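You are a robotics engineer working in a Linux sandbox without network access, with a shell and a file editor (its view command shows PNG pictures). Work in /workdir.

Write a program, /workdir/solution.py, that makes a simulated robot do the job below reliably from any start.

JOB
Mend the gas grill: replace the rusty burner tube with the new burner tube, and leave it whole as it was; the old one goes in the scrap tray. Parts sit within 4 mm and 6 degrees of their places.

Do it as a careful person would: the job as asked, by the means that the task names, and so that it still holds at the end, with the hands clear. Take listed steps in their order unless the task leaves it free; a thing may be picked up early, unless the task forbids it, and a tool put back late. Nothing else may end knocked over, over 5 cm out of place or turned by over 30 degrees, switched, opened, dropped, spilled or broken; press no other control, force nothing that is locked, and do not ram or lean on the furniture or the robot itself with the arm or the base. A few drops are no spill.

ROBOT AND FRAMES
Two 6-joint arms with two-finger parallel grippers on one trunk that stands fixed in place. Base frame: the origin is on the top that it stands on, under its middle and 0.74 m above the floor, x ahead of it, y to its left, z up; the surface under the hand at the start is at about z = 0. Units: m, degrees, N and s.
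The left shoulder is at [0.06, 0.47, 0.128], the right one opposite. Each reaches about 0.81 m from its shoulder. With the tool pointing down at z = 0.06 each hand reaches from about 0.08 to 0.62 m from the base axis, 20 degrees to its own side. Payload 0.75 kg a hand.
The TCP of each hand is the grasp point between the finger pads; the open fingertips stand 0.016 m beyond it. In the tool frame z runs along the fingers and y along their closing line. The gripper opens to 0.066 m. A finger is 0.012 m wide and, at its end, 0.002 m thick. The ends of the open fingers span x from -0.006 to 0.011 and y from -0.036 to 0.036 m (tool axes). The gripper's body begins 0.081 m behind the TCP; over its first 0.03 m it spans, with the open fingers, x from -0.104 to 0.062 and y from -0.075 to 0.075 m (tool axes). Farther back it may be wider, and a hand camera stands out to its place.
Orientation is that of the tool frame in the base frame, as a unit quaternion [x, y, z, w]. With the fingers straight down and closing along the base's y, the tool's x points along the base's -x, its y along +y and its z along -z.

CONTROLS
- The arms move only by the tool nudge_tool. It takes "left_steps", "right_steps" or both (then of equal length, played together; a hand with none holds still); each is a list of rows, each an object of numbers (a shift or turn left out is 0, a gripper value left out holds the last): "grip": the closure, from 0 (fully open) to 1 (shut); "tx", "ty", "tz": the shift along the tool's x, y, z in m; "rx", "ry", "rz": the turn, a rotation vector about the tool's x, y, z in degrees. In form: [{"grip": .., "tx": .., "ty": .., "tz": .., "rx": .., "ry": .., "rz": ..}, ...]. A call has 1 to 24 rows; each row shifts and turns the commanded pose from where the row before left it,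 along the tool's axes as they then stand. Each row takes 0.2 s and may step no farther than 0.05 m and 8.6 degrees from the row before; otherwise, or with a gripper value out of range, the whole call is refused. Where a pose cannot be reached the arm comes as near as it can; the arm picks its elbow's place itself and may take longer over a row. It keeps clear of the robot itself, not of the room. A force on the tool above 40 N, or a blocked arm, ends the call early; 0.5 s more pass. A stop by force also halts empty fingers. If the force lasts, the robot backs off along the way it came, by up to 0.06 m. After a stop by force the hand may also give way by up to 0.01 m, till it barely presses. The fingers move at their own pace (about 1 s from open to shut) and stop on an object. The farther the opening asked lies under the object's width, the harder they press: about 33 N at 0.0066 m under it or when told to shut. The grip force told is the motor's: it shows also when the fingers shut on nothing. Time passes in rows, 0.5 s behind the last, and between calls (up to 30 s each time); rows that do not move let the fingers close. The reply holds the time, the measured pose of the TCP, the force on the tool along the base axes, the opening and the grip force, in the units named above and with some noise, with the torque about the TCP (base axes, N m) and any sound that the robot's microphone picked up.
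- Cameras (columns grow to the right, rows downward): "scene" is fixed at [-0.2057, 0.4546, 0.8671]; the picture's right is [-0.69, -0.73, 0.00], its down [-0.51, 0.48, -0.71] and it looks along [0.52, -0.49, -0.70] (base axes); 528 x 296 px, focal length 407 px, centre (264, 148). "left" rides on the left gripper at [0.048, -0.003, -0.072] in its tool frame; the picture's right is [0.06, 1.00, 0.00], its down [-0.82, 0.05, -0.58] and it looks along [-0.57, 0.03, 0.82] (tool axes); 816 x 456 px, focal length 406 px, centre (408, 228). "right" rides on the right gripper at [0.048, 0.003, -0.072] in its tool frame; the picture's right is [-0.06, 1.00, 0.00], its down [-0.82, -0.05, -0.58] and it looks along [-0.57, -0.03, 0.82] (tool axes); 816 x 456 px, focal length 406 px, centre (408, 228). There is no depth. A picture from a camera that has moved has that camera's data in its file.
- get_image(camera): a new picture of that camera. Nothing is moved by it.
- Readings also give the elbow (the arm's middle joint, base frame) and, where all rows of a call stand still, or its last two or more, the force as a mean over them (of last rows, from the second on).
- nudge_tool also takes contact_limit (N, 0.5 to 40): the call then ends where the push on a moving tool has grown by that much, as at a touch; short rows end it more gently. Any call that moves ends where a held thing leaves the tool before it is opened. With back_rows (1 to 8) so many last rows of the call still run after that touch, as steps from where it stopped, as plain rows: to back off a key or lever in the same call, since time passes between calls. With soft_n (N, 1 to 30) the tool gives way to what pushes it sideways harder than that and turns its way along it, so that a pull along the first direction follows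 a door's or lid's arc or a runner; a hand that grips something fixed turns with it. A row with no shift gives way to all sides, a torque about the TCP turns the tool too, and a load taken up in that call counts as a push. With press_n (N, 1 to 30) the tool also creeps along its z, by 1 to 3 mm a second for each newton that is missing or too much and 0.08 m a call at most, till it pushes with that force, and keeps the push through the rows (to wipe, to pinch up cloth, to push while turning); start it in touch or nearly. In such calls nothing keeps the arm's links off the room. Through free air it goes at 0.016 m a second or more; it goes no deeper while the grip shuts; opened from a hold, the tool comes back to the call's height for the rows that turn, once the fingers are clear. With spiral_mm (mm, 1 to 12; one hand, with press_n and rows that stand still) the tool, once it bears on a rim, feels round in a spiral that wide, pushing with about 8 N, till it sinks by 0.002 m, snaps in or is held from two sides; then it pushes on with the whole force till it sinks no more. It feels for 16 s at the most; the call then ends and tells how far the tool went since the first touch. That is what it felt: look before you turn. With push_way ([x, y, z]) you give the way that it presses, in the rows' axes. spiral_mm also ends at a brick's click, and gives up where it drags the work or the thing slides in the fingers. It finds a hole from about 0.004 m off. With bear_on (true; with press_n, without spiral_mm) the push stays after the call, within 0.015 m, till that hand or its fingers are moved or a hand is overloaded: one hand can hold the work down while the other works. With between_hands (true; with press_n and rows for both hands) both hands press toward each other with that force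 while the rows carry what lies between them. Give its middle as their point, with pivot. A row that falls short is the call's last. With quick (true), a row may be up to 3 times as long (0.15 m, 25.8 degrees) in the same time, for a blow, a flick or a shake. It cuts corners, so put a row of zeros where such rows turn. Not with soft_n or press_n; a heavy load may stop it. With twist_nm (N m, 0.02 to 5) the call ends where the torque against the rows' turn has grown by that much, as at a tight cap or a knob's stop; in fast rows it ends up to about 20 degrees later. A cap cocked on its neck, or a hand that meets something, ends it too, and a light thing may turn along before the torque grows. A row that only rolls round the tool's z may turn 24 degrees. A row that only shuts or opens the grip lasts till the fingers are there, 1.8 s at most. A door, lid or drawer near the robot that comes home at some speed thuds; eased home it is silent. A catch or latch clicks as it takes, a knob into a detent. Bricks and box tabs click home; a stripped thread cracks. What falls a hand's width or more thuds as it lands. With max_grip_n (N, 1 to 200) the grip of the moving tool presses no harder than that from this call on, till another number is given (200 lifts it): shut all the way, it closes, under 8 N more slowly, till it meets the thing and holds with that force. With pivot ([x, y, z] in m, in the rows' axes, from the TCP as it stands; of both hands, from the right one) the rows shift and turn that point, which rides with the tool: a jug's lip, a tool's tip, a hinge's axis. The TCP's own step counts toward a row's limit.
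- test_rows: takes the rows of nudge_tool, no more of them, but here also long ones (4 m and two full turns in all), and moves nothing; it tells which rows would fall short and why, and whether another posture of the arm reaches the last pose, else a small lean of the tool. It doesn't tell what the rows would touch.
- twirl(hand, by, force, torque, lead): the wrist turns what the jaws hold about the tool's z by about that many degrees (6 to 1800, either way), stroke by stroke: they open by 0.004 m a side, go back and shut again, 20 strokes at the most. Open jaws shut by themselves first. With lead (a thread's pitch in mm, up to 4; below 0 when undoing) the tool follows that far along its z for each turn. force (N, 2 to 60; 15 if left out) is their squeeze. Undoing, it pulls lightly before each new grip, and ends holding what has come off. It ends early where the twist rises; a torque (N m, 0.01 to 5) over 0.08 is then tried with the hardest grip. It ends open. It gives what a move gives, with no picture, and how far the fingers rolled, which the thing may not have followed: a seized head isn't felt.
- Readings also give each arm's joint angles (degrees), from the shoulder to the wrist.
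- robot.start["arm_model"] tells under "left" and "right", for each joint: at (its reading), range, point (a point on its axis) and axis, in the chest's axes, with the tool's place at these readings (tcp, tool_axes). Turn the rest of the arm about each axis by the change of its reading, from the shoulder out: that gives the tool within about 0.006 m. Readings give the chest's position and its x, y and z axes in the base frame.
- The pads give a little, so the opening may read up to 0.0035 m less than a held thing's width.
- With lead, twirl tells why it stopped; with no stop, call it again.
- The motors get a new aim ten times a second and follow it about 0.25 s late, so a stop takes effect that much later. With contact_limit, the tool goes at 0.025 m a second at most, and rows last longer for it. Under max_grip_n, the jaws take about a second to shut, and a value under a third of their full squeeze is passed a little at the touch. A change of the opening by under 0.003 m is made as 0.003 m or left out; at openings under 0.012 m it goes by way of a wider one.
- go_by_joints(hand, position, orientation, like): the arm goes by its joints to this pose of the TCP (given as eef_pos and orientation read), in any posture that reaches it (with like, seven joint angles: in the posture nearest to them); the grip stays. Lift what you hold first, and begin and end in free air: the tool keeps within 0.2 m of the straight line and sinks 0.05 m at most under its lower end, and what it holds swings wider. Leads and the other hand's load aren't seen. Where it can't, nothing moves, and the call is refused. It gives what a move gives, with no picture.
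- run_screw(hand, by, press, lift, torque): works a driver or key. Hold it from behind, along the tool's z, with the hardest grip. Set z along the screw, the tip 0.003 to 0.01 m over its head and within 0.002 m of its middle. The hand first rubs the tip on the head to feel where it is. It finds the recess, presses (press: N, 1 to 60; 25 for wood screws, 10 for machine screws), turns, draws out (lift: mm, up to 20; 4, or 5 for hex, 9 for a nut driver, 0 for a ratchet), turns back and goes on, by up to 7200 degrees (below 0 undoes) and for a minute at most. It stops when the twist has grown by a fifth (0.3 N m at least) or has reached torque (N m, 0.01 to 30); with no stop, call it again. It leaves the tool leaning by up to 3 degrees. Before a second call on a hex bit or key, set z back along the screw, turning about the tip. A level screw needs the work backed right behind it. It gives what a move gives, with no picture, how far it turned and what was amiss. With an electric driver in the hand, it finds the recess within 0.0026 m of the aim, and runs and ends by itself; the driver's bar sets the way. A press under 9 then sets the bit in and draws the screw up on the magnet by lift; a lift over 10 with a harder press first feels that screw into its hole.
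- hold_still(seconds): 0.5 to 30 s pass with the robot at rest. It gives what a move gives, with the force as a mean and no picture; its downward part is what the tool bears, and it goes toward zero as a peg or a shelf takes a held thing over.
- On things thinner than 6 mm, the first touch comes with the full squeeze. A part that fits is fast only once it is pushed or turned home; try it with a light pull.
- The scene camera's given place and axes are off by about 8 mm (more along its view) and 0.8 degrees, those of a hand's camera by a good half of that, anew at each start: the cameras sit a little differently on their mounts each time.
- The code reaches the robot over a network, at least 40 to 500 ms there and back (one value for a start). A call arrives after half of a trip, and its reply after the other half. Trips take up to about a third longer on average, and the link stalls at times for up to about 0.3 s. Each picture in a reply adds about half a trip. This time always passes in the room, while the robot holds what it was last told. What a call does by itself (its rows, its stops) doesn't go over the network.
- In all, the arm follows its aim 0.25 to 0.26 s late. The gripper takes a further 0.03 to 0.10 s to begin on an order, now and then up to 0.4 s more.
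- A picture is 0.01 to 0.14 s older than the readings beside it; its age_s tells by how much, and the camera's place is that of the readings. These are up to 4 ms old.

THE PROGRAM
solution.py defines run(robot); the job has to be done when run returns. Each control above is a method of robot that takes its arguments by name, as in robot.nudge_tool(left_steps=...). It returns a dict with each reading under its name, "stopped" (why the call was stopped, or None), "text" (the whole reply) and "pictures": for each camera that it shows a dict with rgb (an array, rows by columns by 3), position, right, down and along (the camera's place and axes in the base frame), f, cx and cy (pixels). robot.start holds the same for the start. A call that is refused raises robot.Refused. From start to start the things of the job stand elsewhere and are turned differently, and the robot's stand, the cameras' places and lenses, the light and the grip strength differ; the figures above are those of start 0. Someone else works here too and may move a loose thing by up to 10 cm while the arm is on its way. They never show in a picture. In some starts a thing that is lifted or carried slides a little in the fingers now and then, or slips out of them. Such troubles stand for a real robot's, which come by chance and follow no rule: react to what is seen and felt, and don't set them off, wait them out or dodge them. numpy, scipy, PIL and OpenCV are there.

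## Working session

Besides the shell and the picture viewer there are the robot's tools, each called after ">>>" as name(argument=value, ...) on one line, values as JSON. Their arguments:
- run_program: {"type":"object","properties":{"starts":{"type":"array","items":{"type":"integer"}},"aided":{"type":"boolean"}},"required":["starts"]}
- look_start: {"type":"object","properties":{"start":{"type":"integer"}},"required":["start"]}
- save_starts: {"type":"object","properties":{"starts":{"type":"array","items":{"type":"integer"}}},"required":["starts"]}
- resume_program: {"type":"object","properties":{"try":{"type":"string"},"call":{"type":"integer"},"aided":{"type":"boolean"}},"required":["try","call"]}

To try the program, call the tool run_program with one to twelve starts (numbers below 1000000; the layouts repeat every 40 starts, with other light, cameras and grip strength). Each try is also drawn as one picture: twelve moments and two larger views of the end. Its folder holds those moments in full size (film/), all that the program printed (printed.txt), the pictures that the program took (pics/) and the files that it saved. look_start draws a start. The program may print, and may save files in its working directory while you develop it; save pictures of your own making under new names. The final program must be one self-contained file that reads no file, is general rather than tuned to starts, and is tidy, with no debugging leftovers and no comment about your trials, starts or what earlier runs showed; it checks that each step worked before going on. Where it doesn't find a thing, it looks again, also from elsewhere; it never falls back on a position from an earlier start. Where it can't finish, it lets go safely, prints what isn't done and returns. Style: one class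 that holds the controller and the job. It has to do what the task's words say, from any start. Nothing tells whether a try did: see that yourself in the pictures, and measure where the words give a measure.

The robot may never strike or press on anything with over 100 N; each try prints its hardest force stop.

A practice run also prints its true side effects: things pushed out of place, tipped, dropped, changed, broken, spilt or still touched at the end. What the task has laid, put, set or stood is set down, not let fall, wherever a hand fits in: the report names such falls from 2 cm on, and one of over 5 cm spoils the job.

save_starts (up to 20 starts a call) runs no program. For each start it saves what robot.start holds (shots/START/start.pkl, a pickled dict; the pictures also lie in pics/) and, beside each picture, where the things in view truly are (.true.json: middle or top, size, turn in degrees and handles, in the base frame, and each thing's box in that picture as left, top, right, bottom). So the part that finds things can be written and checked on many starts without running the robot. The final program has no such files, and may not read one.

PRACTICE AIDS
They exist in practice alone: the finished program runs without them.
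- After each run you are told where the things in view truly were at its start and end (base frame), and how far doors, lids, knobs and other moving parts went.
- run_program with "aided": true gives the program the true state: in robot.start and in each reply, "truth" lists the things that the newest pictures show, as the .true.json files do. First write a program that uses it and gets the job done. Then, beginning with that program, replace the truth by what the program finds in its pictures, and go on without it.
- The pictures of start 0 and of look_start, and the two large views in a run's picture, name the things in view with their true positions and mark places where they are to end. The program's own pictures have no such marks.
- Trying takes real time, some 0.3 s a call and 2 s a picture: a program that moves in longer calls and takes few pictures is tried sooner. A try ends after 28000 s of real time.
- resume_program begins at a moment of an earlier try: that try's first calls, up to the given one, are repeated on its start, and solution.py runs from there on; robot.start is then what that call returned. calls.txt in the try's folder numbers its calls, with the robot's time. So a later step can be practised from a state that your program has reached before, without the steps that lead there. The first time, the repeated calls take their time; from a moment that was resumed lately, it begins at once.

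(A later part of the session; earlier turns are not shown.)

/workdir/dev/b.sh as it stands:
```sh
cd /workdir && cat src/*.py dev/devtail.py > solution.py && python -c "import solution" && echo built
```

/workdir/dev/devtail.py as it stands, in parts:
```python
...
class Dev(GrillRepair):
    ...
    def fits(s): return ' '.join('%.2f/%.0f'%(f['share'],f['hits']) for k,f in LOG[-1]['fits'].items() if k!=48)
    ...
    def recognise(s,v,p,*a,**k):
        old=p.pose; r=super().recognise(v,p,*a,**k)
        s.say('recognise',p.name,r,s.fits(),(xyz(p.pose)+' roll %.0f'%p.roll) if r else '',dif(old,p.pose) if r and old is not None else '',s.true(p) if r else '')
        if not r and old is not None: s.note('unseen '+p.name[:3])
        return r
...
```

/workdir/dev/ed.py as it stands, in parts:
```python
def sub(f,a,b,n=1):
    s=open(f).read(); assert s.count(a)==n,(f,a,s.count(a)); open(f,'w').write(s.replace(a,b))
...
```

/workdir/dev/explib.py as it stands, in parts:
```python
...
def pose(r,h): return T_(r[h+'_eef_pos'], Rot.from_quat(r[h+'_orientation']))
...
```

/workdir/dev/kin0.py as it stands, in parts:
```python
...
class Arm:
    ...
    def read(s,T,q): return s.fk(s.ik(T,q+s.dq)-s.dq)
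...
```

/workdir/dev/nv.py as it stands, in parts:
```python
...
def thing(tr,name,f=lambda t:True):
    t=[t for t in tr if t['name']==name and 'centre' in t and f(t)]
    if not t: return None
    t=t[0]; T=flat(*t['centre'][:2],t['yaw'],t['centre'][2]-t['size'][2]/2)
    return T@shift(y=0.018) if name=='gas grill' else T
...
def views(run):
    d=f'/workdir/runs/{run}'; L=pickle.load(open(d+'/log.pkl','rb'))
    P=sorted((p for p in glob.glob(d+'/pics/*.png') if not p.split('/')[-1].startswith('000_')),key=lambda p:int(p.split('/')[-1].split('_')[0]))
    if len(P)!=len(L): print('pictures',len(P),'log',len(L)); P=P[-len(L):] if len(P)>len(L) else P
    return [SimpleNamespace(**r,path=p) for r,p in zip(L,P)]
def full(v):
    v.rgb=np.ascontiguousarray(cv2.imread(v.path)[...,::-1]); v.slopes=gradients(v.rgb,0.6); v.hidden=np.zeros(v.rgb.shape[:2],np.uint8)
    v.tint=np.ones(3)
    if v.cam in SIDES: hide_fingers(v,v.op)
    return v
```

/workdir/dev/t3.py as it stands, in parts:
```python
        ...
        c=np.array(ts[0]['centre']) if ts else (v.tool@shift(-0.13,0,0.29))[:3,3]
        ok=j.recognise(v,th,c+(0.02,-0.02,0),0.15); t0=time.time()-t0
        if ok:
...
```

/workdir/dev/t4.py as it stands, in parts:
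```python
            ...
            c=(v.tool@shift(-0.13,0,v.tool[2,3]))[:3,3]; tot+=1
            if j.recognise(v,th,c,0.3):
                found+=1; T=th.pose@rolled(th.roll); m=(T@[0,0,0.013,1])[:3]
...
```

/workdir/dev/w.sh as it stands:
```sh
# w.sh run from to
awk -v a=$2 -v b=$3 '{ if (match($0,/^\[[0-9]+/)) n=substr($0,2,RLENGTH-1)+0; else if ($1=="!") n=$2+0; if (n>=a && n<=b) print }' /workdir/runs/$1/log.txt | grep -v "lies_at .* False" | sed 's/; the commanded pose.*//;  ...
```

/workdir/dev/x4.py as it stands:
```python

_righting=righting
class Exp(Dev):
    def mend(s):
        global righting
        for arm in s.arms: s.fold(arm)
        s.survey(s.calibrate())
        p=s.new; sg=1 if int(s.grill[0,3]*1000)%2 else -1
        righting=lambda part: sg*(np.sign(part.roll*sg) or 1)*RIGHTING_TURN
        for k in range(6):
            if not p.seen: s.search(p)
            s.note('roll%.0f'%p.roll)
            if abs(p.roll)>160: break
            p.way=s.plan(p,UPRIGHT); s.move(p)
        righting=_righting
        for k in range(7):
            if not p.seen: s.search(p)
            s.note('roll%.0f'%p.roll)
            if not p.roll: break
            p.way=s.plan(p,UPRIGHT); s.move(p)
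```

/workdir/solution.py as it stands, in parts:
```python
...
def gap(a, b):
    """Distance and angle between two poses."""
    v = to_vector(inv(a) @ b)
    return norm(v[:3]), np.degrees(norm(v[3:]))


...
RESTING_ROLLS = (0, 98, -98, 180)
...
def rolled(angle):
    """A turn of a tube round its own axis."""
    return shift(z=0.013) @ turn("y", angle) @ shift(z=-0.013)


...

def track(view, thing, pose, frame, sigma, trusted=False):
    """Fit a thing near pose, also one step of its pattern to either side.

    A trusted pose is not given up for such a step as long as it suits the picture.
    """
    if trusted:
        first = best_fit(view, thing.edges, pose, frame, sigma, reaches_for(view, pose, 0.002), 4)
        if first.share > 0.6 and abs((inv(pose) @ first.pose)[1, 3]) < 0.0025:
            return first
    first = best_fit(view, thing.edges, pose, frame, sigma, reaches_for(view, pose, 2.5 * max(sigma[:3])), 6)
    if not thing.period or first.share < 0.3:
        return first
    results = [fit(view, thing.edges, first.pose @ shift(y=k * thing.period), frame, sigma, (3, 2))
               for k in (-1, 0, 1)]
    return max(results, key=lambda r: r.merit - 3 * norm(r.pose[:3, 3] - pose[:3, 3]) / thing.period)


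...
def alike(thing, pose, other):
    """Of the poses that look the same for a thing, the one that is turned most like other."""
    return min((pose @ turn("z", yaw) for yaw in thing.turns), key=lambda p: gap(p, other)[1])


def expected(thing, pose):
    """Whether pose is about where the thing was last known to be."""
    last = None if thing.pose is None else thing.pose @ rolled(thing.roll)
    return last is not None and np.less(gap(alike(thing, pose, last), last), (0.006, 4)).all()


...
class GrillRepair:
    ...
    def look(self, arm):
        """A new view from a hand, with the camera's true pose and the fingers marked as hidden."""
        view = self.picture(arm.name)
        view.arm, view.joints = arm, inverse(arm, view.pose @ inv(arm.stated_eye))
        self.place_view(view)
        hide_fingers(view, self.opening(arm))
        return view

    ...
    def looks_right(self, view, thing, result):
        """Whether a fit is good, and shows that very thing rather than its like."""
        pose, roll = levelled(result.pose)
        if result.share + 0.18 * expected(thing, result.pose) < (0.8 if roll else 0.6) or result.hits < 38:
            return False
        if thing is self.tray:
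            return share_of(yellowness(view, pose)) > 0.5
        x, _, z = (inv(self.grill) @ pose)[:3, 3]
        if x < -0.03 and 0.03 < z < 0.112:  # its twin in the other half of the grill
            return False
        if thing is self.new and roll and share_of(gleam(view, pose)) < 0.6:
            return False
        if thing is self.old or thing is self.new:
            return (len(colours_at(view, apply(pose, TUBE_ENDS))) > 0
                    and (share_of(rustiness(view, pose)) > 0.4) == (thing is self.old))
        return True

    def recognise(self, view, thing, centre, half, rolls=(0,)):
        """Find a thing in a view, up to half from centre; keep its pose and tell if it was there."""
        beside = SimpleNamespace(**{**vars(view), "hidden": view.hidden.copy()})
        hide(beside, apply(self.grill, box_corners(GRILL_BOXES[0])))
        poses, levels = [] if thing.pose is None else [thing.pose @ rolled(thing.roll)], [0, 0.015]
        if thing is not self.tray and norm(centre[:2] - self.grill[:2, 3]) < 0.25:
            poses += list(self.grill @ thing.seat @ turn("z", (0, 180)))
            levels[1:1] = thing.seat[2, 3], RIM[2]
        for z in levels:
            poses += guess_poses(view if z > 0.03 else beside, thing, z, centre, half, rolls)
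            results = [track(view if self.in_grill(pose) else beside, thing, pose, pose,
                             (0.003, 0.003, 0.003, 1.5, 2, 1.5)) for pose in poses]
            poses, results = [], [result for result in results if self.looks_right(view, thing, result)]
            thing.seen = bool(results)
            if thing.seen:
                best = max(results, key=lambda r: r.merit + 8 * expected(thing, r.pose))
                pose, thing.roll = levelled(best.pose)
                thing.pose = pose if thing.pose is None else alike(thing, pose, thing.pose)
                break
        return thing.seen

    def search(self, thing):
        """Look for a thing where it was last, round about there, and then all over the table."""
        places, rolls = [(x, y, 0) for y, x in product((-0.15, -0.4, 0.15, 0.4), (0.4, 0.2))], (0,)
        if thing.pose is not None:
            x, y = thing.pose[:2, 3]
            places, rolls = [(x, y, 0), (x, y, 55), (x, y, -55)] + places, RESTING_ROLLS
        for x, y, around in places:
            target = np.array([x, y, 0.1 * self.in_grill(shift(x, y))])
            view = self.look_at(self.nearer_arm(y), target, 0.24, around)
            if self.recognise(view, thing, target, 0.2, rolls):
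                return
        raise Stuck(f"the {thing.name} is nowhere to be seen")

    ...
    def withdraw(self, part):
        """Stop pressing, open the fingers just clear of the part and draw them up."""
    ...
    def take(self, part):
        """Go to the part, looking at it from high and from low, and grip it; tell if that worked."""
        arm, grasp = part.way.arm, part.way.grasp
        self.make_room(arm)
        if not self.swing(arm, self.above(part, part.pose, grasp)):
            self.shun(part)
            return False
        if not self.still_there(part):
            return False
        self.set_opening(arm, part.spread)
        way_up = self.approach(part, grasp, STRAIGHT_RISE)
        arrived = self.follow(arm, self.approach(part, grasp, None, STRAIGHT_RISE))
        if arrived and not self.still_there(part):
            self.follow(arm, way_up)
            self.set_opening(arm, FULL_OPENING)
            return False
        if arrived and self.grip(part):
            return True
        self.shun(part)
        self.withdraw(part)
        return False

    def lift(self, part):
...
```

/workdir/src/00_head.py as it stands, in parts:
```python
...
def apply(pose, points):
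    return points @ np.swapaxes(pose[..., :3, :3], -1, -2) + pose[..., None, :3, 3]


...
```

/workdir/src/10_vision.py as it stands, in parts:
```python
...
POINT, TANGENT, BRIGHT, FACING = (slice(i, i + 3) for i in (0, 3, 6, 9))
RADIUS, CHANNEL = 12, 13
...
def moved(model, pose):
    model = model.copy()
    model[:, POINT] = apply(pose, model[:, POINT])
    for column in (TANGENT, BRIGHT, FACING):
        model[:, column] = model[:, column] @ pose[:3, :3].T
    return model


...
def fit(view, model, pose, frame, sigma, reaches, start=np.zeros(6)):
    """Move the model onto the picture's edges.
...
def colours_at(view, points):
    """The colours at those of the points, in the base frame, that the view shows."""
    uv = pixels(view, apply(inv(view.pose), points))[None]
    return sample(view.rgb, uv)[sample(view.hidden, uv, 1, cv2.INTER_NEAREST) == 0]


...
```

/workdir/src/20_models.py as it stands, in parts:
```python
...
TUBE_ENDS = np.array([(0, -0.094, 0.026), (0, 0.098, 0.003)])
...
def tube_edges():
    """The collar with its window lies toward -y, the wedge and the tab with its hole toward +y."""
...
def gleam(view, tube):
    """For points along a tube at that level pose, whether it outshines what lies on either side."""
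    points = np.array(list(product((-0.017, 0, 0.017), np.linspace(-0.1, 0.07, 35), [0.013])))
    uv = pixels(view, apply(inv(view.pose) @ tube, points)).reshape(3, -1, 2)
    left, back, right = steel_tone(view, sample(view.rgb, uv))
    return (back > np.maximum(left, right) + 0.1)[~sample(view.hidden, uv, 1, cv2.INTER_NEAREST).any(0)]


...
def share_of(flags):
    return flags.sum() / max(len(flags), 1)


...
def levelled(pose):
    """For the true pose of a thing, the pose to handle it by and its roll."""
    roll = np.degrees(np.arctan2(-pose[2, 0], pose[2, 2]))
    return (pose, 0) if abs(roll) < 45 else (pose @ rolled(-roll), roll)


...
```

```bash
cd /workdir/dev; cat > t13.py <<'E'
# stats for all logged best tube fits in given runs: share (old, with foreshortening rule), gleam, ends
from t3 import *
E=tube_edges()
def share2(v,T,lim):
    m=moved(E,inv(v.pose)@T); s=norm(np.cross(m[:,TANGENT],m[:,POINT]),axis=1)/norm(m[:,POINT],axis=1)
    r=fit(v,E[(s>lim)|(E[:,RADIUS]!=0)],T,T,(.001,)*3+(.5,1,.5),(3,2)); return r
for run in sys.argv[1:]:
    for i,v in enumerate(views(run)):
        fs=[f for k,f in v.fits.items() if k==len(E)]
        if i<19 or not fs or v.op<0.025: continue
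        v=full(v); T=fs[0]['pose']; P,roll=levelled(T)
        t=[t for t in v.truth or [] if t['name']=='burner tube' and 'centre' in t and t['centre'][2]<0.03]
        print(run[4:],i,'op %.0f'%(v.op*1e3),'d %.2f'%norm(v.pose[:3,3]-T[:3,3]),'roll %4.0f true %s'%(roll,t and t[0].get('tilt')),' '.join('%.2f/%.0f'%(r.share,r.hits) for r in (share2(v,T,l) for l in (0,0.4,0.55))),'gleam %.2f/%d'%(share_of(gleam(v,P)),len(gleam(v,P))),'ends',len(colours_at(v,apply(P,TUBE_ENDS))))
E
python t13.py 028_start1 028_start7 028_start2 028_start13 2>&1 | awk '!/roll +0 true 0/' | cut -c1-120
```

```text
start1 30 op 66 d 0.21 roll    0 true 99 0.40/37 0.40/37 0.40/37 gleam 1.00/13 ends 0
start1 31 op 66 d 0.34 roll   98 true 99 0.82/153 0.82/153 0.82/151 gleam 1.00/35 ends 2
start1 32 op 66 d 0.22 roll   98 true 99 0.77/102 0.79/98 0.85/90 gleam 1.00/26 ends 1
start1 33 op 30 d 0.12 roll   98 true 99 0.93/79 0.93/79 0.93/79 gleam 1.00/24 ends 1
start1 42 op 66 d 0.20 roll    0 true 99 0.39/29 0.39/29 0.39/29 gleam 1.00/10 ends 0
start1 43 op 66 d 0.34 roll   98 true 99 0.82/154 0.82/154 0.83/152 gleam 1.00/35 ends 2
start1 44 op 66 d 0.23 roll   98 true 99 0.77/102 0.79/98 0.85/91 gleam 1.00/26 ends 1
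start1 45 op 30 d 0.12 roll   98 true 99 0.96/83 0.96/83 0.96/83 gleam 1.00/27 ends 1
start1 50 op 66 d 0.20 roll  164 true 179 0.99/36 0.99/36 0.99/36 gleam 1.00/12 ends 0
start1 51 op 66 d 0.33 roll  179 true 179 0.88/151 0.88/151 0.88/150 gleam 1.00/35 ends 2
start1 52 op 66 d 0.21 roll  179 true 179 0.98/107 0.98/107 0.98/107 gleam 0.88/17 ends 1
start1 53 op 30 d 0.11 roll  179 true 179 0.90/106 0.90/106 0.91/90 gleam 0.35/20 ends 1
start1 54 op 66 d 0.33 roll  179 true 179 0.89/153 0.89/153 0.89/151 gleam 1.00/35 ends 2
start1 55 op 66 d 0.22 roll  179 true 179 0.95/75 0.95/75 0.95/74 gleam 1.00/23 ends 1
start1 56 op 30 d 0.11 roll  179 true 179 0.96/83 0.96/83 0.96/83 gleam 0.96/27 ends 1
start1 61 op 66 d 0.21 roll  114 true 98 0.98/46 0.98/46 0.98/46 gleam 0.93/14 ends 0
start1 62 op 66 d 0.35 roll   98 true 98 0.84/183 0.83/171 0.84/155 gleam 1.00/35 ends 2
start1 63 op 66 d 0.22 roll   98 true 98 0.78/67 0.78/67 0.79/66 gleam 1.00/20 ends 1
start1 64 op 30 d 0.12 roll   98 true 98 0.88/115 0.88/115 0.88/114 gleam 0.81/26 ends 1
start7 23 op 66 d 0.23 roll    0 true 99 0.48/52 0.48/52 0.48/52 gleam 1.00/16 ends 0
start7 24 op 66 d 0.35 roll   98 true 99 0.74/138 0.74/138 0.78/127 gleam 1.00/35 ends 2
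start7 25 op 66 d 0.35 roll   96 true 99 0.69/117 0.69/117 0.70/116 gleam 1.00/35 ends 2
start7 26 op 66 d 0.35 roll   97 true 99 0.57/133 0.56/121 0.57/121 gleam 1.00/35 ends 2
start7 27 op 66 d 0.32 roll   98 true 99 0.85/88 0.85/88 0.86/87 gleam 1.00/30 ends 1
start7 28 op 66 d 0.23 roll   99 true 99 0.71/87 0.72/86 0.76/78 gleam 1.00/23 ends 1
start7 29 op 30 d 0.12 roll   99 true 99 0.93/81 0.93/81 0.93/81 gleam 1.00/24 ends 1
start7 34 op 66 d 0.20 roll  165 true 179 0.48/21 0.48/21 0.48/21 gleam 1.00/16 ends 0
start7 35 op 66 d 0.35 roll  179 true 179 0.79/135 0.79/135 0.79/135 gleam 1.00/35 ends 2
start7 36 op 66 d 0.34 roll  180 true 179 0.84/144 0.85/144 0.86/143 gleam 1.00/35 ends 2
start7 37 op 66 d 0.23 roll -180 true 179 0.98/121 0.98/121 0.98/121 gleam 1.00/23 ends 1
start7 38 op 30 d 0.12 roll  179 true 179 0.87/108 0.87/108 0.87/105 gleam 0.32/22 ends 1
start7 39 op 66 d 0.34 roll  179 true 179 0.80/137 0.80/137 0.80/137 gleam 1.00/35 ends 2
start7 40 op 66 d 0.22 roll  179 true 179 0.94/69 0.94/69 0.94/69 gleam 1.00/16 ends 1
start7 41 op 30 d 0.12 roll  179 true 179 0.93/81 0.93/81 0.93/81 gleam 1.00/25 ends 1
start7 46 op 66 d 0.22 roll  113 true 99 0.95/50 0.95/50 0.95/50 gleam 1.00/18 ends 0
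start7 47 op 66 d 0.33 roll   97 true 99 0.67/143 0.67/137 0.73/133 gleam 1.00/35 ends 1
start7 48 op 66 d 0.23 roll  114 true 99 0.62/69 0.63/69 0.71/69 gleam 1.00/16 ends 1
start7 49 op 66 d 0.33 roll   98 true 99 0.66/140 0.68/137 0.74/134 gleam 1.00/35 ends 1
start7 50 op 66 d 0.23 roll  113 true 99 0.71/79 0.78/79 0.83/75 gleam 1.00/22 ends 1
start7 51 op 30 d 0.12 roll  112 true 99 0.72/87 0.73/85 0.74/82 gleam 0.96/24 ends 1
start7 56 op 66 d 0.22 roll  113 true 99 0.78/85 0.79/82 0.84/76 gleam 1.00/21 ends 1
start7 57 op 66 d 0.23 roll  110 true 99 0.52/69 0.52/69 0.59/68 gleam 1.00/14 ends 1
start7 58 op 66 d 0.34 roll   98 true 99 0.61/153 0.64/147 0.66/136 gleam 1.00/35 ends 2
start7 59 op 66 d 0.23 roll  112 true 99 0.63/88 0.66/88 0.76/86 gleam 1.00/27 ends 1
start7 60 op 66 d 0.34 roll   97 true 99 0.62/155 0.65/148 0.66/136 gleam 1.00/35 ends 2
start7 61 op 66 d 0.23 roll  106 true 99 0.73/72 0.73/72 0.74/68 gleam 1.00/14 ends 1
start2 23 op 66 d 0.24 roll    0 true 99 0.57/66 0.57/66 0.57/66 gleam 1.00/17 ends 0
start2 24 op 66 d 0.34 roll  -98 true 99 0.71/177 0.72/165 0.74/157 gleam 1.00/35 ends 2
start2 25 op 66 d 0.34 roll  -99 true 99 0.67/147 0.73/147 0.73/142 gleam 1.00/35 ends 2
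start2 26 op 66 d 0.32 roll  -99 true 99 0.67/147 0.74/138 0.76/132 gleam 1.00/35 ends 2
start2 27 op 66 d 0.46 roll   98 true 99 0.53/84 0.53/83 0.53/83 gleam 0.13/30 ends 2
start2 28 op 66 d 0.33 roll  -97 true 99 0.68/119 0.68/119 0.70/116 gleam 1.00/24 ends 1
start2 29 op 66 d 0.49 roll  -96 true 99 0.61/115 0.63/115 0.65/105 gleam 0.20/35 ends 2
start2 30 op 66 d 0.29 roll -180 true 99 0.42/32 0.42/32 0.42/32 gleam 0.00/16 ends 1
start2 31 op 66 d 0.26 roll -101 true 99 0.47/99 0.52/92 0.52/86 gleam 0.00/35 ends 1
start2 32 op 66 d 0.28 roll  179 true 99 0.61/83 0.61/83 0.63/81 gleam 0.24/34 ends 1
start2 33 op 66 d 0.20 roll -178 true 99 0.63/80 0.63/80 0.62/79 gleam 0.05/19 ends 1
start2 34 op 66 d 0.32 roll   96 true 99 0.34/86 0.35/86 0.37/86 gleam 0.06/35 ends 2
start13 24 op 66 d 0.24 roll    0 true 99 0.53/47 0.53/47 0.53/47 gleam 1.00/13 ends 0
start13 25 op 66 d 0.34 roll  -98 true 99 0.65/161 0.66/150 0.67/143 gleam 1.00/35 ends 2
start13 26 op 66 d 0.34 roll  -99 true 99 0.65/142 0.71/140 0.70/135 gleam 1.00/35 ends 2
start13 27 op 66 d 0.34 roll  -98 true 99 0.78/148 0.78/148 0.81/137 gleam 1.00/35 ends 2
start13 28 op 66 d 0.42 roll  102 true 99 0.57/50 0.57/50 0.57/50 gleam 0.31/16 ends 0
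start13 29 op 66 d 0.48 roll  -66 true 99 0.00/0 0.00/0 0.00/0 gleam 0.00/0 ends 0
start13 30 op 66 d 0.36 roll  -97 true 99 0.68/91 0.68/91 0.74/81 gleam 1.00/5 ends 2
start13 31 op 66 d 0.39 roll  -98 true 99 0.62/70 0.62/70 0.61/68 gleam 1.00/10 ends 1
start13 32 op 66 d 0.23 roll -179 true 99 0.54/93 0.54/93 0.55/93 gleam 0.97/33 ends 2
start13 33 op 66 d 0.38 roll -180 true 99 0.43/43 0.43/43 0.43/43 gleam 0.00/0 ends 1
start13 34 op 66 d 0.30 roll  -98 true 99 0.87/46 0.87/46 0.87/46 gleam 0.00/0 ends 1
start13 35 op 66 d 0.36 roll -180 true 99 0.49/44 0.48/42 0.49/42 gleam 0.00/27 ends 1
```

```bash
cd /workdir; cat dev/ed.py; cat > /tmp/e.py <<'E'
exec(open('/workdir/dev/ed.py').read())
sub(M,'''def expected(thing, pose):
    """Whether pose is about where the thing was last known to be."""
    last = None if thing.pose is None else thing.pose @ rolled(thing.roll)
    return last is not None and np.less(gap(alike(thing, pose, last), last), (0.006, 4)).all()
''','''def expected(thing, pose, within=(0.006, 4)):
    """Whether pose is about where the thing was last known to be."""
    last = None if thing.pose is None else thing.pose @ rolled(thing.roll)
    return last is not None and np.less(gap(alike(thing, pose, last), last), within).all()
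''')
sub(M,'''def track(view, thing, pose, frame, sigma, trusted=False):''','''def resting(roll):
    """The roll to which a tube tips when it is let go on a level top."""
    return np.sign(roll) * min(np.abs(RESTING_ROLLS), key=lambda rest: abs(rest - abs(roll)))


def track(view, thing, pose, frame, sigma, trusted=False):''')
sub(F,'''        if result.share + 0.18 * expected(thing, result.pose) < (0.8 if roll else 0.6) or result.hits < 38:
            return False
''','''        strange = roll and not expected(thing, result.pose, (0.02, 10))
        if result.share + 0.18 * expected(thing, result.pose) < 0.6 or result.hits < (100 if strange else 38):
            return False
''')
sub(F,"if thing is self.new and roll and share_of","if thing is self.new and strange and share_of")
sub(F,"def recognise(self, view, thing, centre, half, rolls=(0,)):","def recognise(self, view, thing, centre, half, rolls=None):")
sub(F,"beside, thing, z, centre, half, rolls)","beside, thing, z, centre, half,\n                                 rolls or [resting(thing.roll)])")
sub(F,"(0.4, 0.2))], (0,)","(0.4, 0.2))], None")
sub(J,'''            self.withdraw(part)
            self.recognise(self.look(arm)''','''            self.withdraw(part)
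            part.roll = resting(part.roll)
            self.recognise(self.look(arm)''')
E
python /tmp/e.py; sed -i 's/ok=j.recognise(v,th,c+(0.02,-0.02,0),0.15)/ok=j.recognise(v,th,c+(0.02,-0.02,0),0.15,RESTING_ROLLS)/' dev/t3.py; sed -i 's/if j.recognise(v,th,c,0.3):/if j.recognise(v,th,c,0.2,RESTING_ROLLS):/' dev/t4.py; cd dev; python t3.py new 028_start2:24,25,26,27,29,32,33 028_start13:25,26,27,30,31,32,34 028_start7:24,25,26,47,58; python t3.py old 027_start124:40,41 2>&1 | tail -3; cd ..; cat src/*.py dev/devtail.py dev/x4.py > solution.py
```

```text
def sub(f,a,b,n=1):
    s=open(f).read(); assert s.count(a)==n,(f,a,s.count(a)); open(f,'w').write(s.replace(a,b))
def cut(f,a,b,new):
    s=open(f).read(); i=s.index(a); j=s.index(b,i); open(f,'w').write(s[:i]+new+s[j:])
H,V,M,P,C,F,CH,J,R=['/workdir/src/'+x+'.py' for x in '00_head 10_vision 20_models 25_plan 30_control 35_find 40_choose 45_job 50_run'.split()]
028_start2 24 4.7s roll -98 share 0.71/177 err [-3.46  0.5   0.46] tilt 98.1 [(99, 1.0)] yaw -178
028_start2 25 5.0s roll -99 share 0.67/148 err [-3.36  3.26 -1.7 ] tilt 98.8 [(99, 1.0)] yaw -178
028_start2 26 5.0s roll -99 share 0.67/147 err [-3.4   0.53 -0.75] tilt 99.1 [(99, 1.0)] yaw -178
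028_start2 27 5.2s none 1
028_start2 29 6.8s none 1
028_start2 32 4.9s roll 98 share 0.64/121 err [-0.24  6.26  5.54] tilt 98.0 [(99, 1.0)] yaw -178
028_start2 33 2.2s none 1
028_start13 25 5.1s roll -98 share 0.65/162 err [10.75  5.95  3.02] tilt 98.3 [(99, -91.0)] yaw 91
028_start13 26 4.8s roll -99 share 0.65/142 err [11.5   5.51  1.48] tilt 98.6 [(99, -91.0)] yaw 91
028_start13 27 4.9s roll -97 share 0.79/149 err [9.72 5.46 0.28] tilt 97.3 [(99, -91.0)] yaw 91
028_start13 30 10.0s none 1
028_start13 31 8.0s none 1
028_start13 32 7.5s none 1
028_start13 34 2.4s none 1
028_start7 24 4.7s roll 98 share 0.75/139 err [-8.32 -2.02 -2.87] tilt 98.1 [(99, -90.0)] yaw 89
028_start7 25 4.9s roll 95 share 0.70/119 err [-9.08 -0.15 -1.  ] tilt 95.3 [(99, -90.0)] yaw 90
028_start7 26 10.1s none 1
028_start7 47 5.1s roll 98 share 0.67/143 err [-10.41   1.81  -2.03] tilt 97.5 [(99, -89.0)] yaw 90
028_start7 58 5.1s roll 98 share 0.61/152 err [-6.87 -2.93 -0.87] tilt 97.6 [(99, -44.0)] yaw 135
027_start124 40 8.5s roll -178 share 0.86/130 err [-10.9   -2.17   3.99] tilt 175.9 [(175, 113.0)] yaw -67
027_start124 41 18.1s none 1
```

>>> run_program(starts=[2,7,13,21], aided=true)

```text
start 2: the program ran to its end; ended at 761 s after 333 calls; force stops 0; side effects: none; picture: runs/029_start2/film.png
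truly, at the start (base frame, m): gas grill middle [0.356, 0.182, 0.064], turned -85.0 degrees; burner tube middle [0.371, 0.267, 0.058], turned -85.0 degrees; heat shield middle [0.367, 0.267, 0.088], turned -85.0 degrees; grill grate middle [0.367, 0.267, 0.116], turned -85.0 degrees; burner tube middle [0.305, -0.112, 0.013], turned -76.0 degrees; heat shield middle [0.38, 0.1, 0.088], turned -85.0 degrees; grill grate middle [0.38, 0.1, 0.116], turned -85.0 degrees; rusty burner tube middle [0.384, 0.1, 0.058], turned -85.0 degrees; scrap tray top [0.35, -0.285, 0.004], turned -90.0 degrees; scrap tray middle [0.35, -0.285, 0.014], turned -90.0 degrees
truly, at the end (base frame, m): gas grill middle [0.356, 0.182, 0.064], turned -85.0 degrees; burner tube middle [0.371, 0.267, 0.058], turned -85.0 degrees; heat shield middle [0.367, 0.267, 0.088], turned -85.0 degrees; grill grate middle [0.367, 0.267, 0.116], turned -85.0 degrees; burner tube middle [0.331, -0.436, 0.013], turned -104.0 degrees; heat shield middle [0.38, 0.1, 0.088], turned -85.0 degrees; grill grate middle [0.38, 0.1, 0.116], turned -85.0 degrees; rusty burner tube middle [0.384, 0.1, 0.058], turned -85.0 degrees; scrap tray top [0.35, -0.285, 0.004], turned -90.0 degrees; scrap tray middle [0.35, -0.285, 0.014], turned -90.0 degrees; leaflet middle [0.647, -0.283, 0.133], turned -97.0 degrees
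DONE calls 333 views 79 t 761.0 real 820 cpu 148 | 60:roll0, 91:unseen new, 96:roll-98, 124:roll-98, 156:unseen new, 159:roll-180, 159:roll-180, 194:unseen new, 198:roll-97, 229:roll-98, 258:unseen new, 262:roll-101, 292:roll-97, 326:unseen new, 331:roll0

start 7: the program ran to its end; ended at 546 s after 204 calls; force stops 0; side effects: none; picture: runs/029_start7/film.png
truly, at the start (base frame, m): gas grill middle [0.388, 0.238, 0.064], turned -43.0 degrees; burner tube middle [0.341, 0.311, 0.058], turned -43.0 degrees; heat shield middle [0.338, 0.308, 0.088], turned -43.0 degrees; grill grate middle [0.338, 0.308, 0.116], turned -43.0 degrees; burner tube middle [0.302, -0.115, 0.013], turned 113.0 degrees; heat shield middle [0.462, 0.195, 0.088], turned -43.0 degrees; grill grate middle [0.462, 0.195, 0.116], turned -43.0 degrees; rusty burner tube middle [0.465, 0.198, 0.058], turned -43.0 degrees; scrap tray top [0.35, -0.285, 0.004], turned -90.0 degrees; scrap tray middle [0.35, -0.285, 0.014], turned -90.0 degrees; leaflet middle [0.638, -0.255, 0.133], turned -88.0 degrees
truly, at the end (base frame, m): gas grill middle [0.388, 0.238, 0.064], turned -43.0 degrees; burner tube middle [0.341, 0.311, 0.058], turned -43.0 degrees; heat shield middle [0.338, 0.308, 0.088], turned -43.0 degrees; grill grate middle [0.338, 0.308, 0.116], turned -43.0 degrees; burner tube middle [0.275, -0.132, 0.013], turned -89.0 degrees; heat shield middle [0.462, 0.195, 0.088], turned -43.0 degrees; grill grate middle [0.462, 0.195, 0.116], turned -43.0 degrees; rusty burner tube middle [0.465, 0.198, 0.058], turned -43.0 degrees; scrap tray top [0.35, -0.285, 0.004], turned -90.0 degrees; scrap tray middle [0.35, -0.285, 0.014], turned -90.0 degrees
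DONE calls 204 views 51 t 545.8 real 566 cpu 96 | 57:roll0, 65:moved new, 68:roll0, 97:unseen new, 100:roll97, 131:unseen new, 134:roll180, 134:roll180, 163:unseen new, 167:roll98, 198:unseen new, 202:roll0

start 13: the program ran to its end; ended at 408 s after 174 calls; force stops 5, the hardest at 53 N; side effects: none; picture: runs/029_start13/film.png
truly, at the start (base frame, m): gas grill middle [0.447, 0.142, 0.064], turned -126.0 degrees; burner tube middle [0.515, 0.196, 0.058], turned -126.0 degrees; heat shield middle [0.512, 0.199, 0.088], turned -126.0 degrees; grill grate middle [0.512, 0.199, 0.116], turned -126.0 degrees; burner tube middle [0.282, -0.214, 0.013], turned -64.0 degrees; heat shield middle [0.412, 0.063, 0.088], turned -126.0 degrees; grill grate middle [0.412, 0.063, 0.116], turned -126.0 degrees; rusty burner tube middle [0.415, 0.061, 0.058], turned -126.0 degrees; scrap tray top [0.35, -0.385, 0.004], turned -90.0 degrees; scrap tray middle [0.35, -0.385, 0.014], turned -90.0 degrees; leaflet middle [0.662, -0.362, 0.133], turned -80.0 degrees
truly, at the end (base frame, m): gas grill middle [0.447, 0.142, 0.064], turned -126.0 degrees; burner tube middle [0.515, 0.196, 0.058], turned -126.0 degrees; heat shield middle [0.512, 0.199, 0.088], turned -126.0 degrees; grill grate middle [0.512, 0.199, 0.116], turned -126.0 degrees; burner tube middle [0.342, -0.543, 0.013], turned -50.0 degrees; heat shield middle [0.412, 0.063, 0.088], turned -126.0 degrees; grill grate middle [0.412, 0.063, 0.116], turned -126.0 degrees; scrap tray top [0.353, -0.383, 0.004], turned -90.0 degrees; scrap tray middle [0.353, -0.383, 0.014], turned -90.0 degrees; leaflet middle [0.662, -0.362, 0.133], turned -80.0 degrees
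FAIL Stuck('the new tube cannot be set down') calls 174 views 42 t 408.3 real 462 cpu 83 | 59:roll0, 64:moved new, 64:roll0, 92:unseen new, 95:roll98, 124:unseen new, 127:roll179, 127:roll179, !148:stopped in row 13 (right, 149:retreat new, !153:stopped in row 16 (right, 154:retreat new, !158:stopped in row 17 (right, 159:retreat new, !164:right hand out of reach,, !165:right hand out of reach,, 165:retreat new, !168:stopped in row 17 (right, !171:stopped in row 8 (right

start 21: the program ran to its end; ended at 421 s after 192 calls; force stops 0; side effects: none; picture: runs/029_start21/film.png
truly, at the start (base frame, m): gas grill middle [0.331, 0.122, 0.064], turned -37.0 degrees; burner tube middle [0.277, 0.191, 0.058], turned -37.0 degrees; heat shield middle [0.274, 0.187, 0.088], turned -37.0 degrees; grill grate middle [0.274, 0.187, 0.116], turned -37.0 degrees; burner tube middle [0.28, -0.19, 0.013], turned -117.0 degrees; heat shield middle [0.408, 0.086, 0.088], turned -37.0 degrees; grill grate middle [0.408, 0.086, 0.116], turned -37.0 degrees; rusty burner tube middle [0.411, 0.089, 0.058], turned -37.0 degrees; scrap tray top [0.35, -0.385, 0.004], turned -90.0 degrees; scrap tray middle [0.35, -0.385, 0.014], turned -90.0 degrees; leaflet middle [0.654, -0.375, 0.133], turned -103.0 degrees
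truly, at the end (base frame, m): gas grill middle [0.331, 0.122, 0.064], turned -37.0 degrees; heat shield middle [0.274, 0.187, 0.088], turned -37.0 degrees; grill grate middle [0.274, 0.187, 0.116], turned -37.0 degrees; burner tube middle [0.358, -0.24, 0.013], turned -90.0 degrees; heat shield middle [0.408, 0.086, 0.088], turned -37.0 degrees; grill grate middle [0.408, 0.086, 0.116], turned -37.0 degrees; scrap tray top [0.35, -0.385, 0.004], turned -90.0 degrees; scrap tray middle [0.35, -0.385, 0.014], turned -90.0 degrees; leaflet middle [0.654, -0.375, 0.133], turned -103.0 degrees
DONE calls 192 views 49 t 421.1 real 480 cpu 86 | 58:roll0, 91:unseen new, 94:roll98, 125:unseen new, 128:roll179, 128:roll179, 156:unseen new, 159:roll99, 187:unseen new, 190:roll0
```

```bash
cd /workdir/dev; bash w.sh 029_start13 127 175 260; echo; bash w.sh 029_start2 192 300 170 | grep -v 'settle\|touch'
```

```text
[127 v33] recognise new tube True 0.88/151 (0.393 -0.506 0.002 yaw -89 tilt 0.5) roll 179 [ 0.8 2.9 -1.2 0.4 -0.1 0.4] TRUE err [13.3 6.3 2.5] yaw 1 tilt 179
[127 v33] PLAN new tube upright -> upright right 4.8 (+90 p0 r24 y-0) (0.270 -0.235 0.003 yaw -75 tilt 0.0)
[130 v34] recognise new tube True 0.97/115 (0.392 -0.508 0.003 yaw -89 tilt 0.1) roll -180 [ 2.5 -1.1 1.1 -0.4 -0. -0.2] TRUE err [12.3 3.8 3.7] yaw 1 tilt 179
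[133 v35] recognise new tube True 0.89/107 (0.391 -0.510 0.002 yaw -89 tilt 0.5) roll -180 [ 2. -0.9 -0.4 -0.6 0. -0. ] TRUE err [11.6 1.8 3.3] yaw 1 tilt 179
[136 v35] settle 3 [ 0.9 -0.6 0.6] 0.16
[137 v35] settle 1 [0.5 0.2 0.4] 0.37
[138 v35] grip True 0.89/107 op 0.0211
[139 v36] in hand 0.86/87 op 0.0211 slide [-0.3 -0.3 -0.3 -0.2 -1.1 -0.1] skew 0.0 at (0.391 -0.509 0.002 yaw -89 tilt 1.2) F [ 0.2 -1.3 4. ] TRUE err [11.4 2.1 3.3] yaw 1 tilt 179
[142 v37] in hand 0.82/86 op 0.0211 slide [-0.6 0.9 -1.2 0.5 0.2 -0.2] skew 0.0 at (0.388 -0.510 0.143 yaw -90 tilt 1.2) F [ 1.1 -0.8 -4.2] TRUE err [11.2 3.4 3.3] yaw 0 tilt 178
[144 v37] settle 2 [0.1 0.8 1.3] 0.23
[146 v38] in hand 0.78/79 op 0.0211 slide [ 0.6 -1.2 0. 0. -0.4 -0.1] skew 0.0 at (0.266 -0.237 0.145 yaw -75 tilt 1.2) F [ 1.2 -0.3 -0.3] TRUE err [9.7 3.1 2.9] yaw 1 tilt 115
 ! 148 nudge_tool stopped in row 13 (right hand): the force on the tool passed its limit at 53 N (the readings are from after the stop)
[149 v38] RETREAT new tube 0.3 (0.405 -0.505 0.000 yaw -90 tilt 0.0)
[151 v39] in hand 0.84/85 op 0.0211 slide [0.2 0.3 0.1 0.1 0.5 0.4] skew 0.0 at (0.401 -0.505 0.147 yaw -90 tilt 1.3) F [-2.2 1.3 0. ] TRUE err [ 9.4 -0.3 2.5] yaw 2 tilt 113
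 ! 153 nudge_tool stopped in row 16 (right hand): the force on the tool passed its limit at 48 N (the readings are from after the stop)
[154 v39] RETREAT new tube 1.8 (0.435 -0.565 0.000 yaw -90 tilt 0.0)
[156 v40] in hand 0.87/88 op 0.0211 slide [-0.1 -0. 0. -0. 0.4 0. ] skew 0.0 at (0.430 -0.565 0.148 yaw -90 tilt 0.3) F [-1.9 2.5 -0.2] TRUE err [8.2 0.3 2. ] yaw 3 tilt 114
 ! 158 nudge_tool stopped in row 17 (right hand): the force on the tool passed its limit at 40 N (the readings are from after the stop)
[159 v40] RETREAT new tube 2.5 (0.120 -0.205 0.000 yaw 15 tilt 0.0)
[162 v41] in hand 0.83/85 op 0.0208 slide [-0.4 0.1 -0. -0.1 -0.4 -0.2] skew 0.0 at (0.122 -0.209 0.137 yaw 14 tilt 2.5) F [-1.6 -1.9 -0.8] TRUE err [ 5.7 5.1 -0.7] yaw 5 tilt 115
 ! 164 nudge_tool None ['right hand out of reach, approached as far as the arm can: row 1 (row 1: joint 5 at its end (1 is at the shoulder); short by 0.012 m and 3.0 degrees)']
 ! 165 nudge_tool None ['right hand out of reach, approached as far as the arm can: row 2 (row 2: joint 5 at its end (1 is at the shoulder); short by 0.005 m and 0.0 degrees)']
[165 v41] RETREAT new tube 2.1 (0.240 -0.160 0.000 yaw -30 tilt 0.0)
Traceback (most recent call last):
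 File "solution.py", line 1860, in run
 try: x.mend(); end='DONE'
 ~~~~~~^^
 File "solution.py", line 1886, in mend
 p.way=s.plan(p,UPRIGHT); s.move(p)
 ~~~~~~^^^
 File "solution.py", line 1698, in move
 self.put(part)
 ~~~~~~~~^^^^^^
 File "solution.py", line 1674, in put
 raise Stuck(f"the {part.name} cannot be set down")
<run_path>.Stuck: the new tube cannot be set down

 ! 168 nudge_tool stopped in row 17 (right hand): the force on the tool passed its limit at 48 N (the readings are from after the stop)
[169 v41] touch miss(grill axes) [-0.2 0.3 0.2] [ 0. 0.1 -0.1] F [-0. -0.5 -1.8]
 ! 171 nudge_tool stopped in row 8 (right hand): the force on the tool passed its limit at 44 N (the readings are from after the stop)
FAIL Stuck('the new tube cannot be set down') calls 174 views 42 t 408.3 real 462 cpu 83 | 59:roll0, 64:moved new, 64:roll0, 92:unseen new, 95:roll98, 124:unseen new, 127:roll179, 127:roll179, !148:stopped in row 13 (right, 149:retreat new, !153:stopped in row

[194 v47] recognise new tube False 0.94/52 
[198 v48] recognise new tube True 0.86/151 (0.121 -0.191 0.003 yaw 16 tilt 1.5) roll -97 [-0. -0.8 0.2 -1.7 0.1 1.1] TRUE err [-4.1 -0.3 2.5] yaw 0 tilt 98
[198 v48] PLAN new tube upright -> table right 7.6 (+89 p14 r3 y-0) (0.330 -0.430 0.000 yaw -90 tilt 0.0)
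[201 v49] recognise new tube True 0.83/94 (0.123 -0.189 -0.000 yaw 16 tilt 0.8) roll -97 [ 2.3 1.1 -2.7 0.7 0. -0.1] TRUE err [-2.2 1.2 -0.3] yaw 0 tilt 98
[204 v50] recognise new tube True 0.85/113 (0.124 -0.191 0.001 yaw 16 tilt 0.8) roll -98 [ 0.6 -2.6 1. 0.1 0. -0.1] TRUE err [-0.8 -1.1 0.8] yaw 0 tilt 98
[210 v50] grip True 0.85/113 op 0.0205
[211 v51] in hand 0.83/65 op 0.0205 slide [-1. 0.1 -1.2 0.5 -0.9 0.1] skew 0.0 at (0.124 -0.191 0.000 yaw 16 tilt 1.3) F [0.2 2. 0. ] TRUE err [-0.3 -0.9 0.3] yaw -1 tilt
[214 v52] in hand 0.93/75 op 0.0205 slide [ 0.3 0.4 -0.4 0.1 -1. -0. ] skew 0.6 at (0.126 -0.196 0.145 yaw 16 tilt 2.7) F [-0.4 1.8 -3.4] TRUE err [-1.3 0.1 0.4] yaw -0 t
[219 v53] in hand 0.90/71 op 0.0205 slide [ 0.1 -0.3 0.2 0.1 -0.4 -0. ] skew 1.0 at (0.323 -0.428 0.144 yaw -90 tilt 0.6) F [ 2.8 0.5 -0.4] TRUE err [-3.4 -2.3 0. ] yaw 4
[222 v54] in hand 0.86/69 op 0.0205 slide [-0.1 0.1 0.1 -0. 0.7 -0.1] skew 0.3 at (0.330 -0.430 0.016 yaw -90 tilt 0.3) F [1.9 0.6 1.2] TRUE err [-4. -3.8 0.6] yaw 1 tilt
[229 v55] recognise new tube True 0.77/82 (0.332 -0.427 -0.000 yaw -90 tilt 0.9) roll -98 [-2.7 1. -0.8 -1. -0. 0.5] TRUE err [-2.8 -1.1 -0.4] yaw 0 tilt 98
[229 v55] PLAN new tube upright -> upright right 5.4 (+93 p6 r-24 y-0) (0.135 -0.160 0.003 yaw -75 tilt 0.0)
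[232 v56] recognise new tube True 0.88/92 (0.329 -0.427 -0.001 yaw -90 tilt 1.6) roll -98 [ 0.4 -2.6 -1.1 -0.7 -0. 0. ] TRUE err [-5.3 -1.5 -1.4] yaw 0 tilt 98
[235 v57] recognise new tube True 0.88/127 (0.329 -0.429 -0.001 yaw -90 tilt 1.1) roll -98 [ 1.4 -0.1 0.7 0.5 0. -0.6] TRUE err [-5.5 -2.8 -0.7] yaw -0 tilt 98
[239 v57] grip True 0.88/127 op 0.0205
[240 v58] in hand 0.86/106 op 0.0205 slide [-0.3 0. 0.5 0.4 -0.5 0.1] skew 0.0 at (0.330 -0.429 -0.001 yaw -90 tilt 0.8) F [0.7 2.7 5.1] TRUE err [-5.3 -2.4 -1.1] yaw -0 
[244 v59] in hand 0.84/105 op 0.0205 slide [ 0.2 0.3 -0.2 0.2 -0.3 0.1] skew 0.0 at (0.325 -0.427 0.144 yaw -90 tilt 1.0) F [ 0.2 0.2 -4.2] TRUE err [-4.2 -2.2 -0.8] yaw 
[248 v60] in hand 0.86/108 op 0.0205 slide [-0.1 -0. -0. -0. 0. 0.1] skew 0.0 at (0.132 -0.165 0.143 yaw -75 tilt 1.4) F [ 0.3 1.8 -0.9] TRUE err [ 0.9 -0.9 -0.1] yaw 0 t
[251 v61] in hand 0.87/108 op 0.0205 slide [ 0.2 -0.1 0.1 -0. -0.3 -0.1] skew 0.0 at (0.136 -0.161 0.019 yaw -75 tilt 0.8) F [-0.7 0. -1. ] TRUE err [ 2. -2.4 -0.4] yaw -
[258 v62] recognise new tube False 0.30/38 
[262 v63] recognise new tube True 0.75/139 (0.125 -0.140 -0.002 yaw -72 tilt 1.4) roll -101 [-20.4 -4.8 -6.3 -1.9 -0.5 3.1] TRUE err [-1.3 -0.8 -2.2] yaw 2 tilt 99
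[262 v63] PLAN new tube upright -> table right 8.4 (-90 p18 r0 y0) (0.150 -0.085 0.000 yaw -150 tilt 0.0)
[266 v64] recognise new tube True 0.88/72 (0.124 -0.138 -0.002 yaw -74 tilt 0.3) roll -100 [-2.3 -1.2 -0.2 1.1 0. -2. ] TRUE err [-3.4 1. -2.4] yaw 0 tilt 99
[269 v65] recognise new tube True 0.88/111 (0.127 -0.140 0.000 yaw -74 tilt 0.2) roll -96 [ 2.5 2.6 2.8 0.4 0. -0.2] TRUE err [-0.3 -0.7 0.4] yaw 0 tilt 99
[274 v65] grip True 0.88/111 op 0.0209
[275 v66] in hand 0.90/75 op 0.0209 slide [ 0.2 0.5 0.1 -0. 0.1 -0.2] skew 0.0 at (0.127 -0.140 0.000 yaw -74 tilt 0.4) F [-0.7 0.4 2.8] TRUE err [ 0.1 -1.3 0.4] yaw -0 t
[278 v67] in hand 0.91/77 op 0.0209 slide [ 0. -0.5 -0.4 -0. -0.5 -0.1] skew 0.0 at (0.121 -0.142 0.144 yaw -74 tilt 0.4) F [ 0.2 0.2 -3.2] TRUE err [-0.5 -0.3 0.1] yaw -
[282 v68] in hand 0.86/73 op 0.0209 slide [ 0. 0.2 0. -0. 0. 0. ] skew 0.0 at (0.148 -0.083 0.146 yaw -150 tilt 0.3) F [-0.9 -3.3 -2.1] TRUE err [ 0.6 -0.6 0.5] yaw -1 ti
[285 v69] in hand 0.88/73 op 0.0209 slide [ 0.1 0.1 0.2 0.2 -0.2 -0. ] skew 0.0 at (0.151 -0.085 0.017 yaw -150 tilt 0.1) F [-0.1 0.7 0.2] TRUE err [ 1.1 -1.9 1.2] yaw -1
[292 v70] recognise new tube True 0.79/71 (0.148 -0.082 0.001 yaw -150 tilt 0.3) roll -97 [-0.1 -2.2 0.8 0.5 0.1 0.3] TRUE err [0.9 0.2 1.1] yaw 0 tilt 98
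[292 v70] PLAN new tube upright -> upright right 5.6 (-90 p0 r24 y0) (0.330 -0.430 0.003 yaw -105 tilt 0.0)
[295 v71] recognise new tube True 0.84/98 (0.147 -0.081 0.001 yaw -149 tilt 0.6) roll -97 [ 0. -1.2 0.3 0.2 0. 0.3] TRUE err [0.2 1.2 1.4] yaw 1 tilt 98
[298 v72] recognise new tube True 0.94/137 (0.148 -0.082 -0.000 yaw -150 tilt 0.6) roll -98 [ 0.3 1.2 -1.6 -1.1 -0. -0.3] TRUE err [ 0.7 -0.2 -0.1] yaw 0 tilt 98
```

```bash
cd /workdir; cat > /tmp/e.py <<'E'
exec(open('/workdir/dev/ed.py').read())
sub(M,'''    roll = np.degrees(np.arctan2(-pose[2, 0], pose[2, 2]))
''','''    roll = (np.degrees(np.arctan2(-pose[2, 0], pose[2, 2])) + 135) % 360 - 135
''')
E
python /tmp/e.py; bash dev/b.sh
```

```text
built
```

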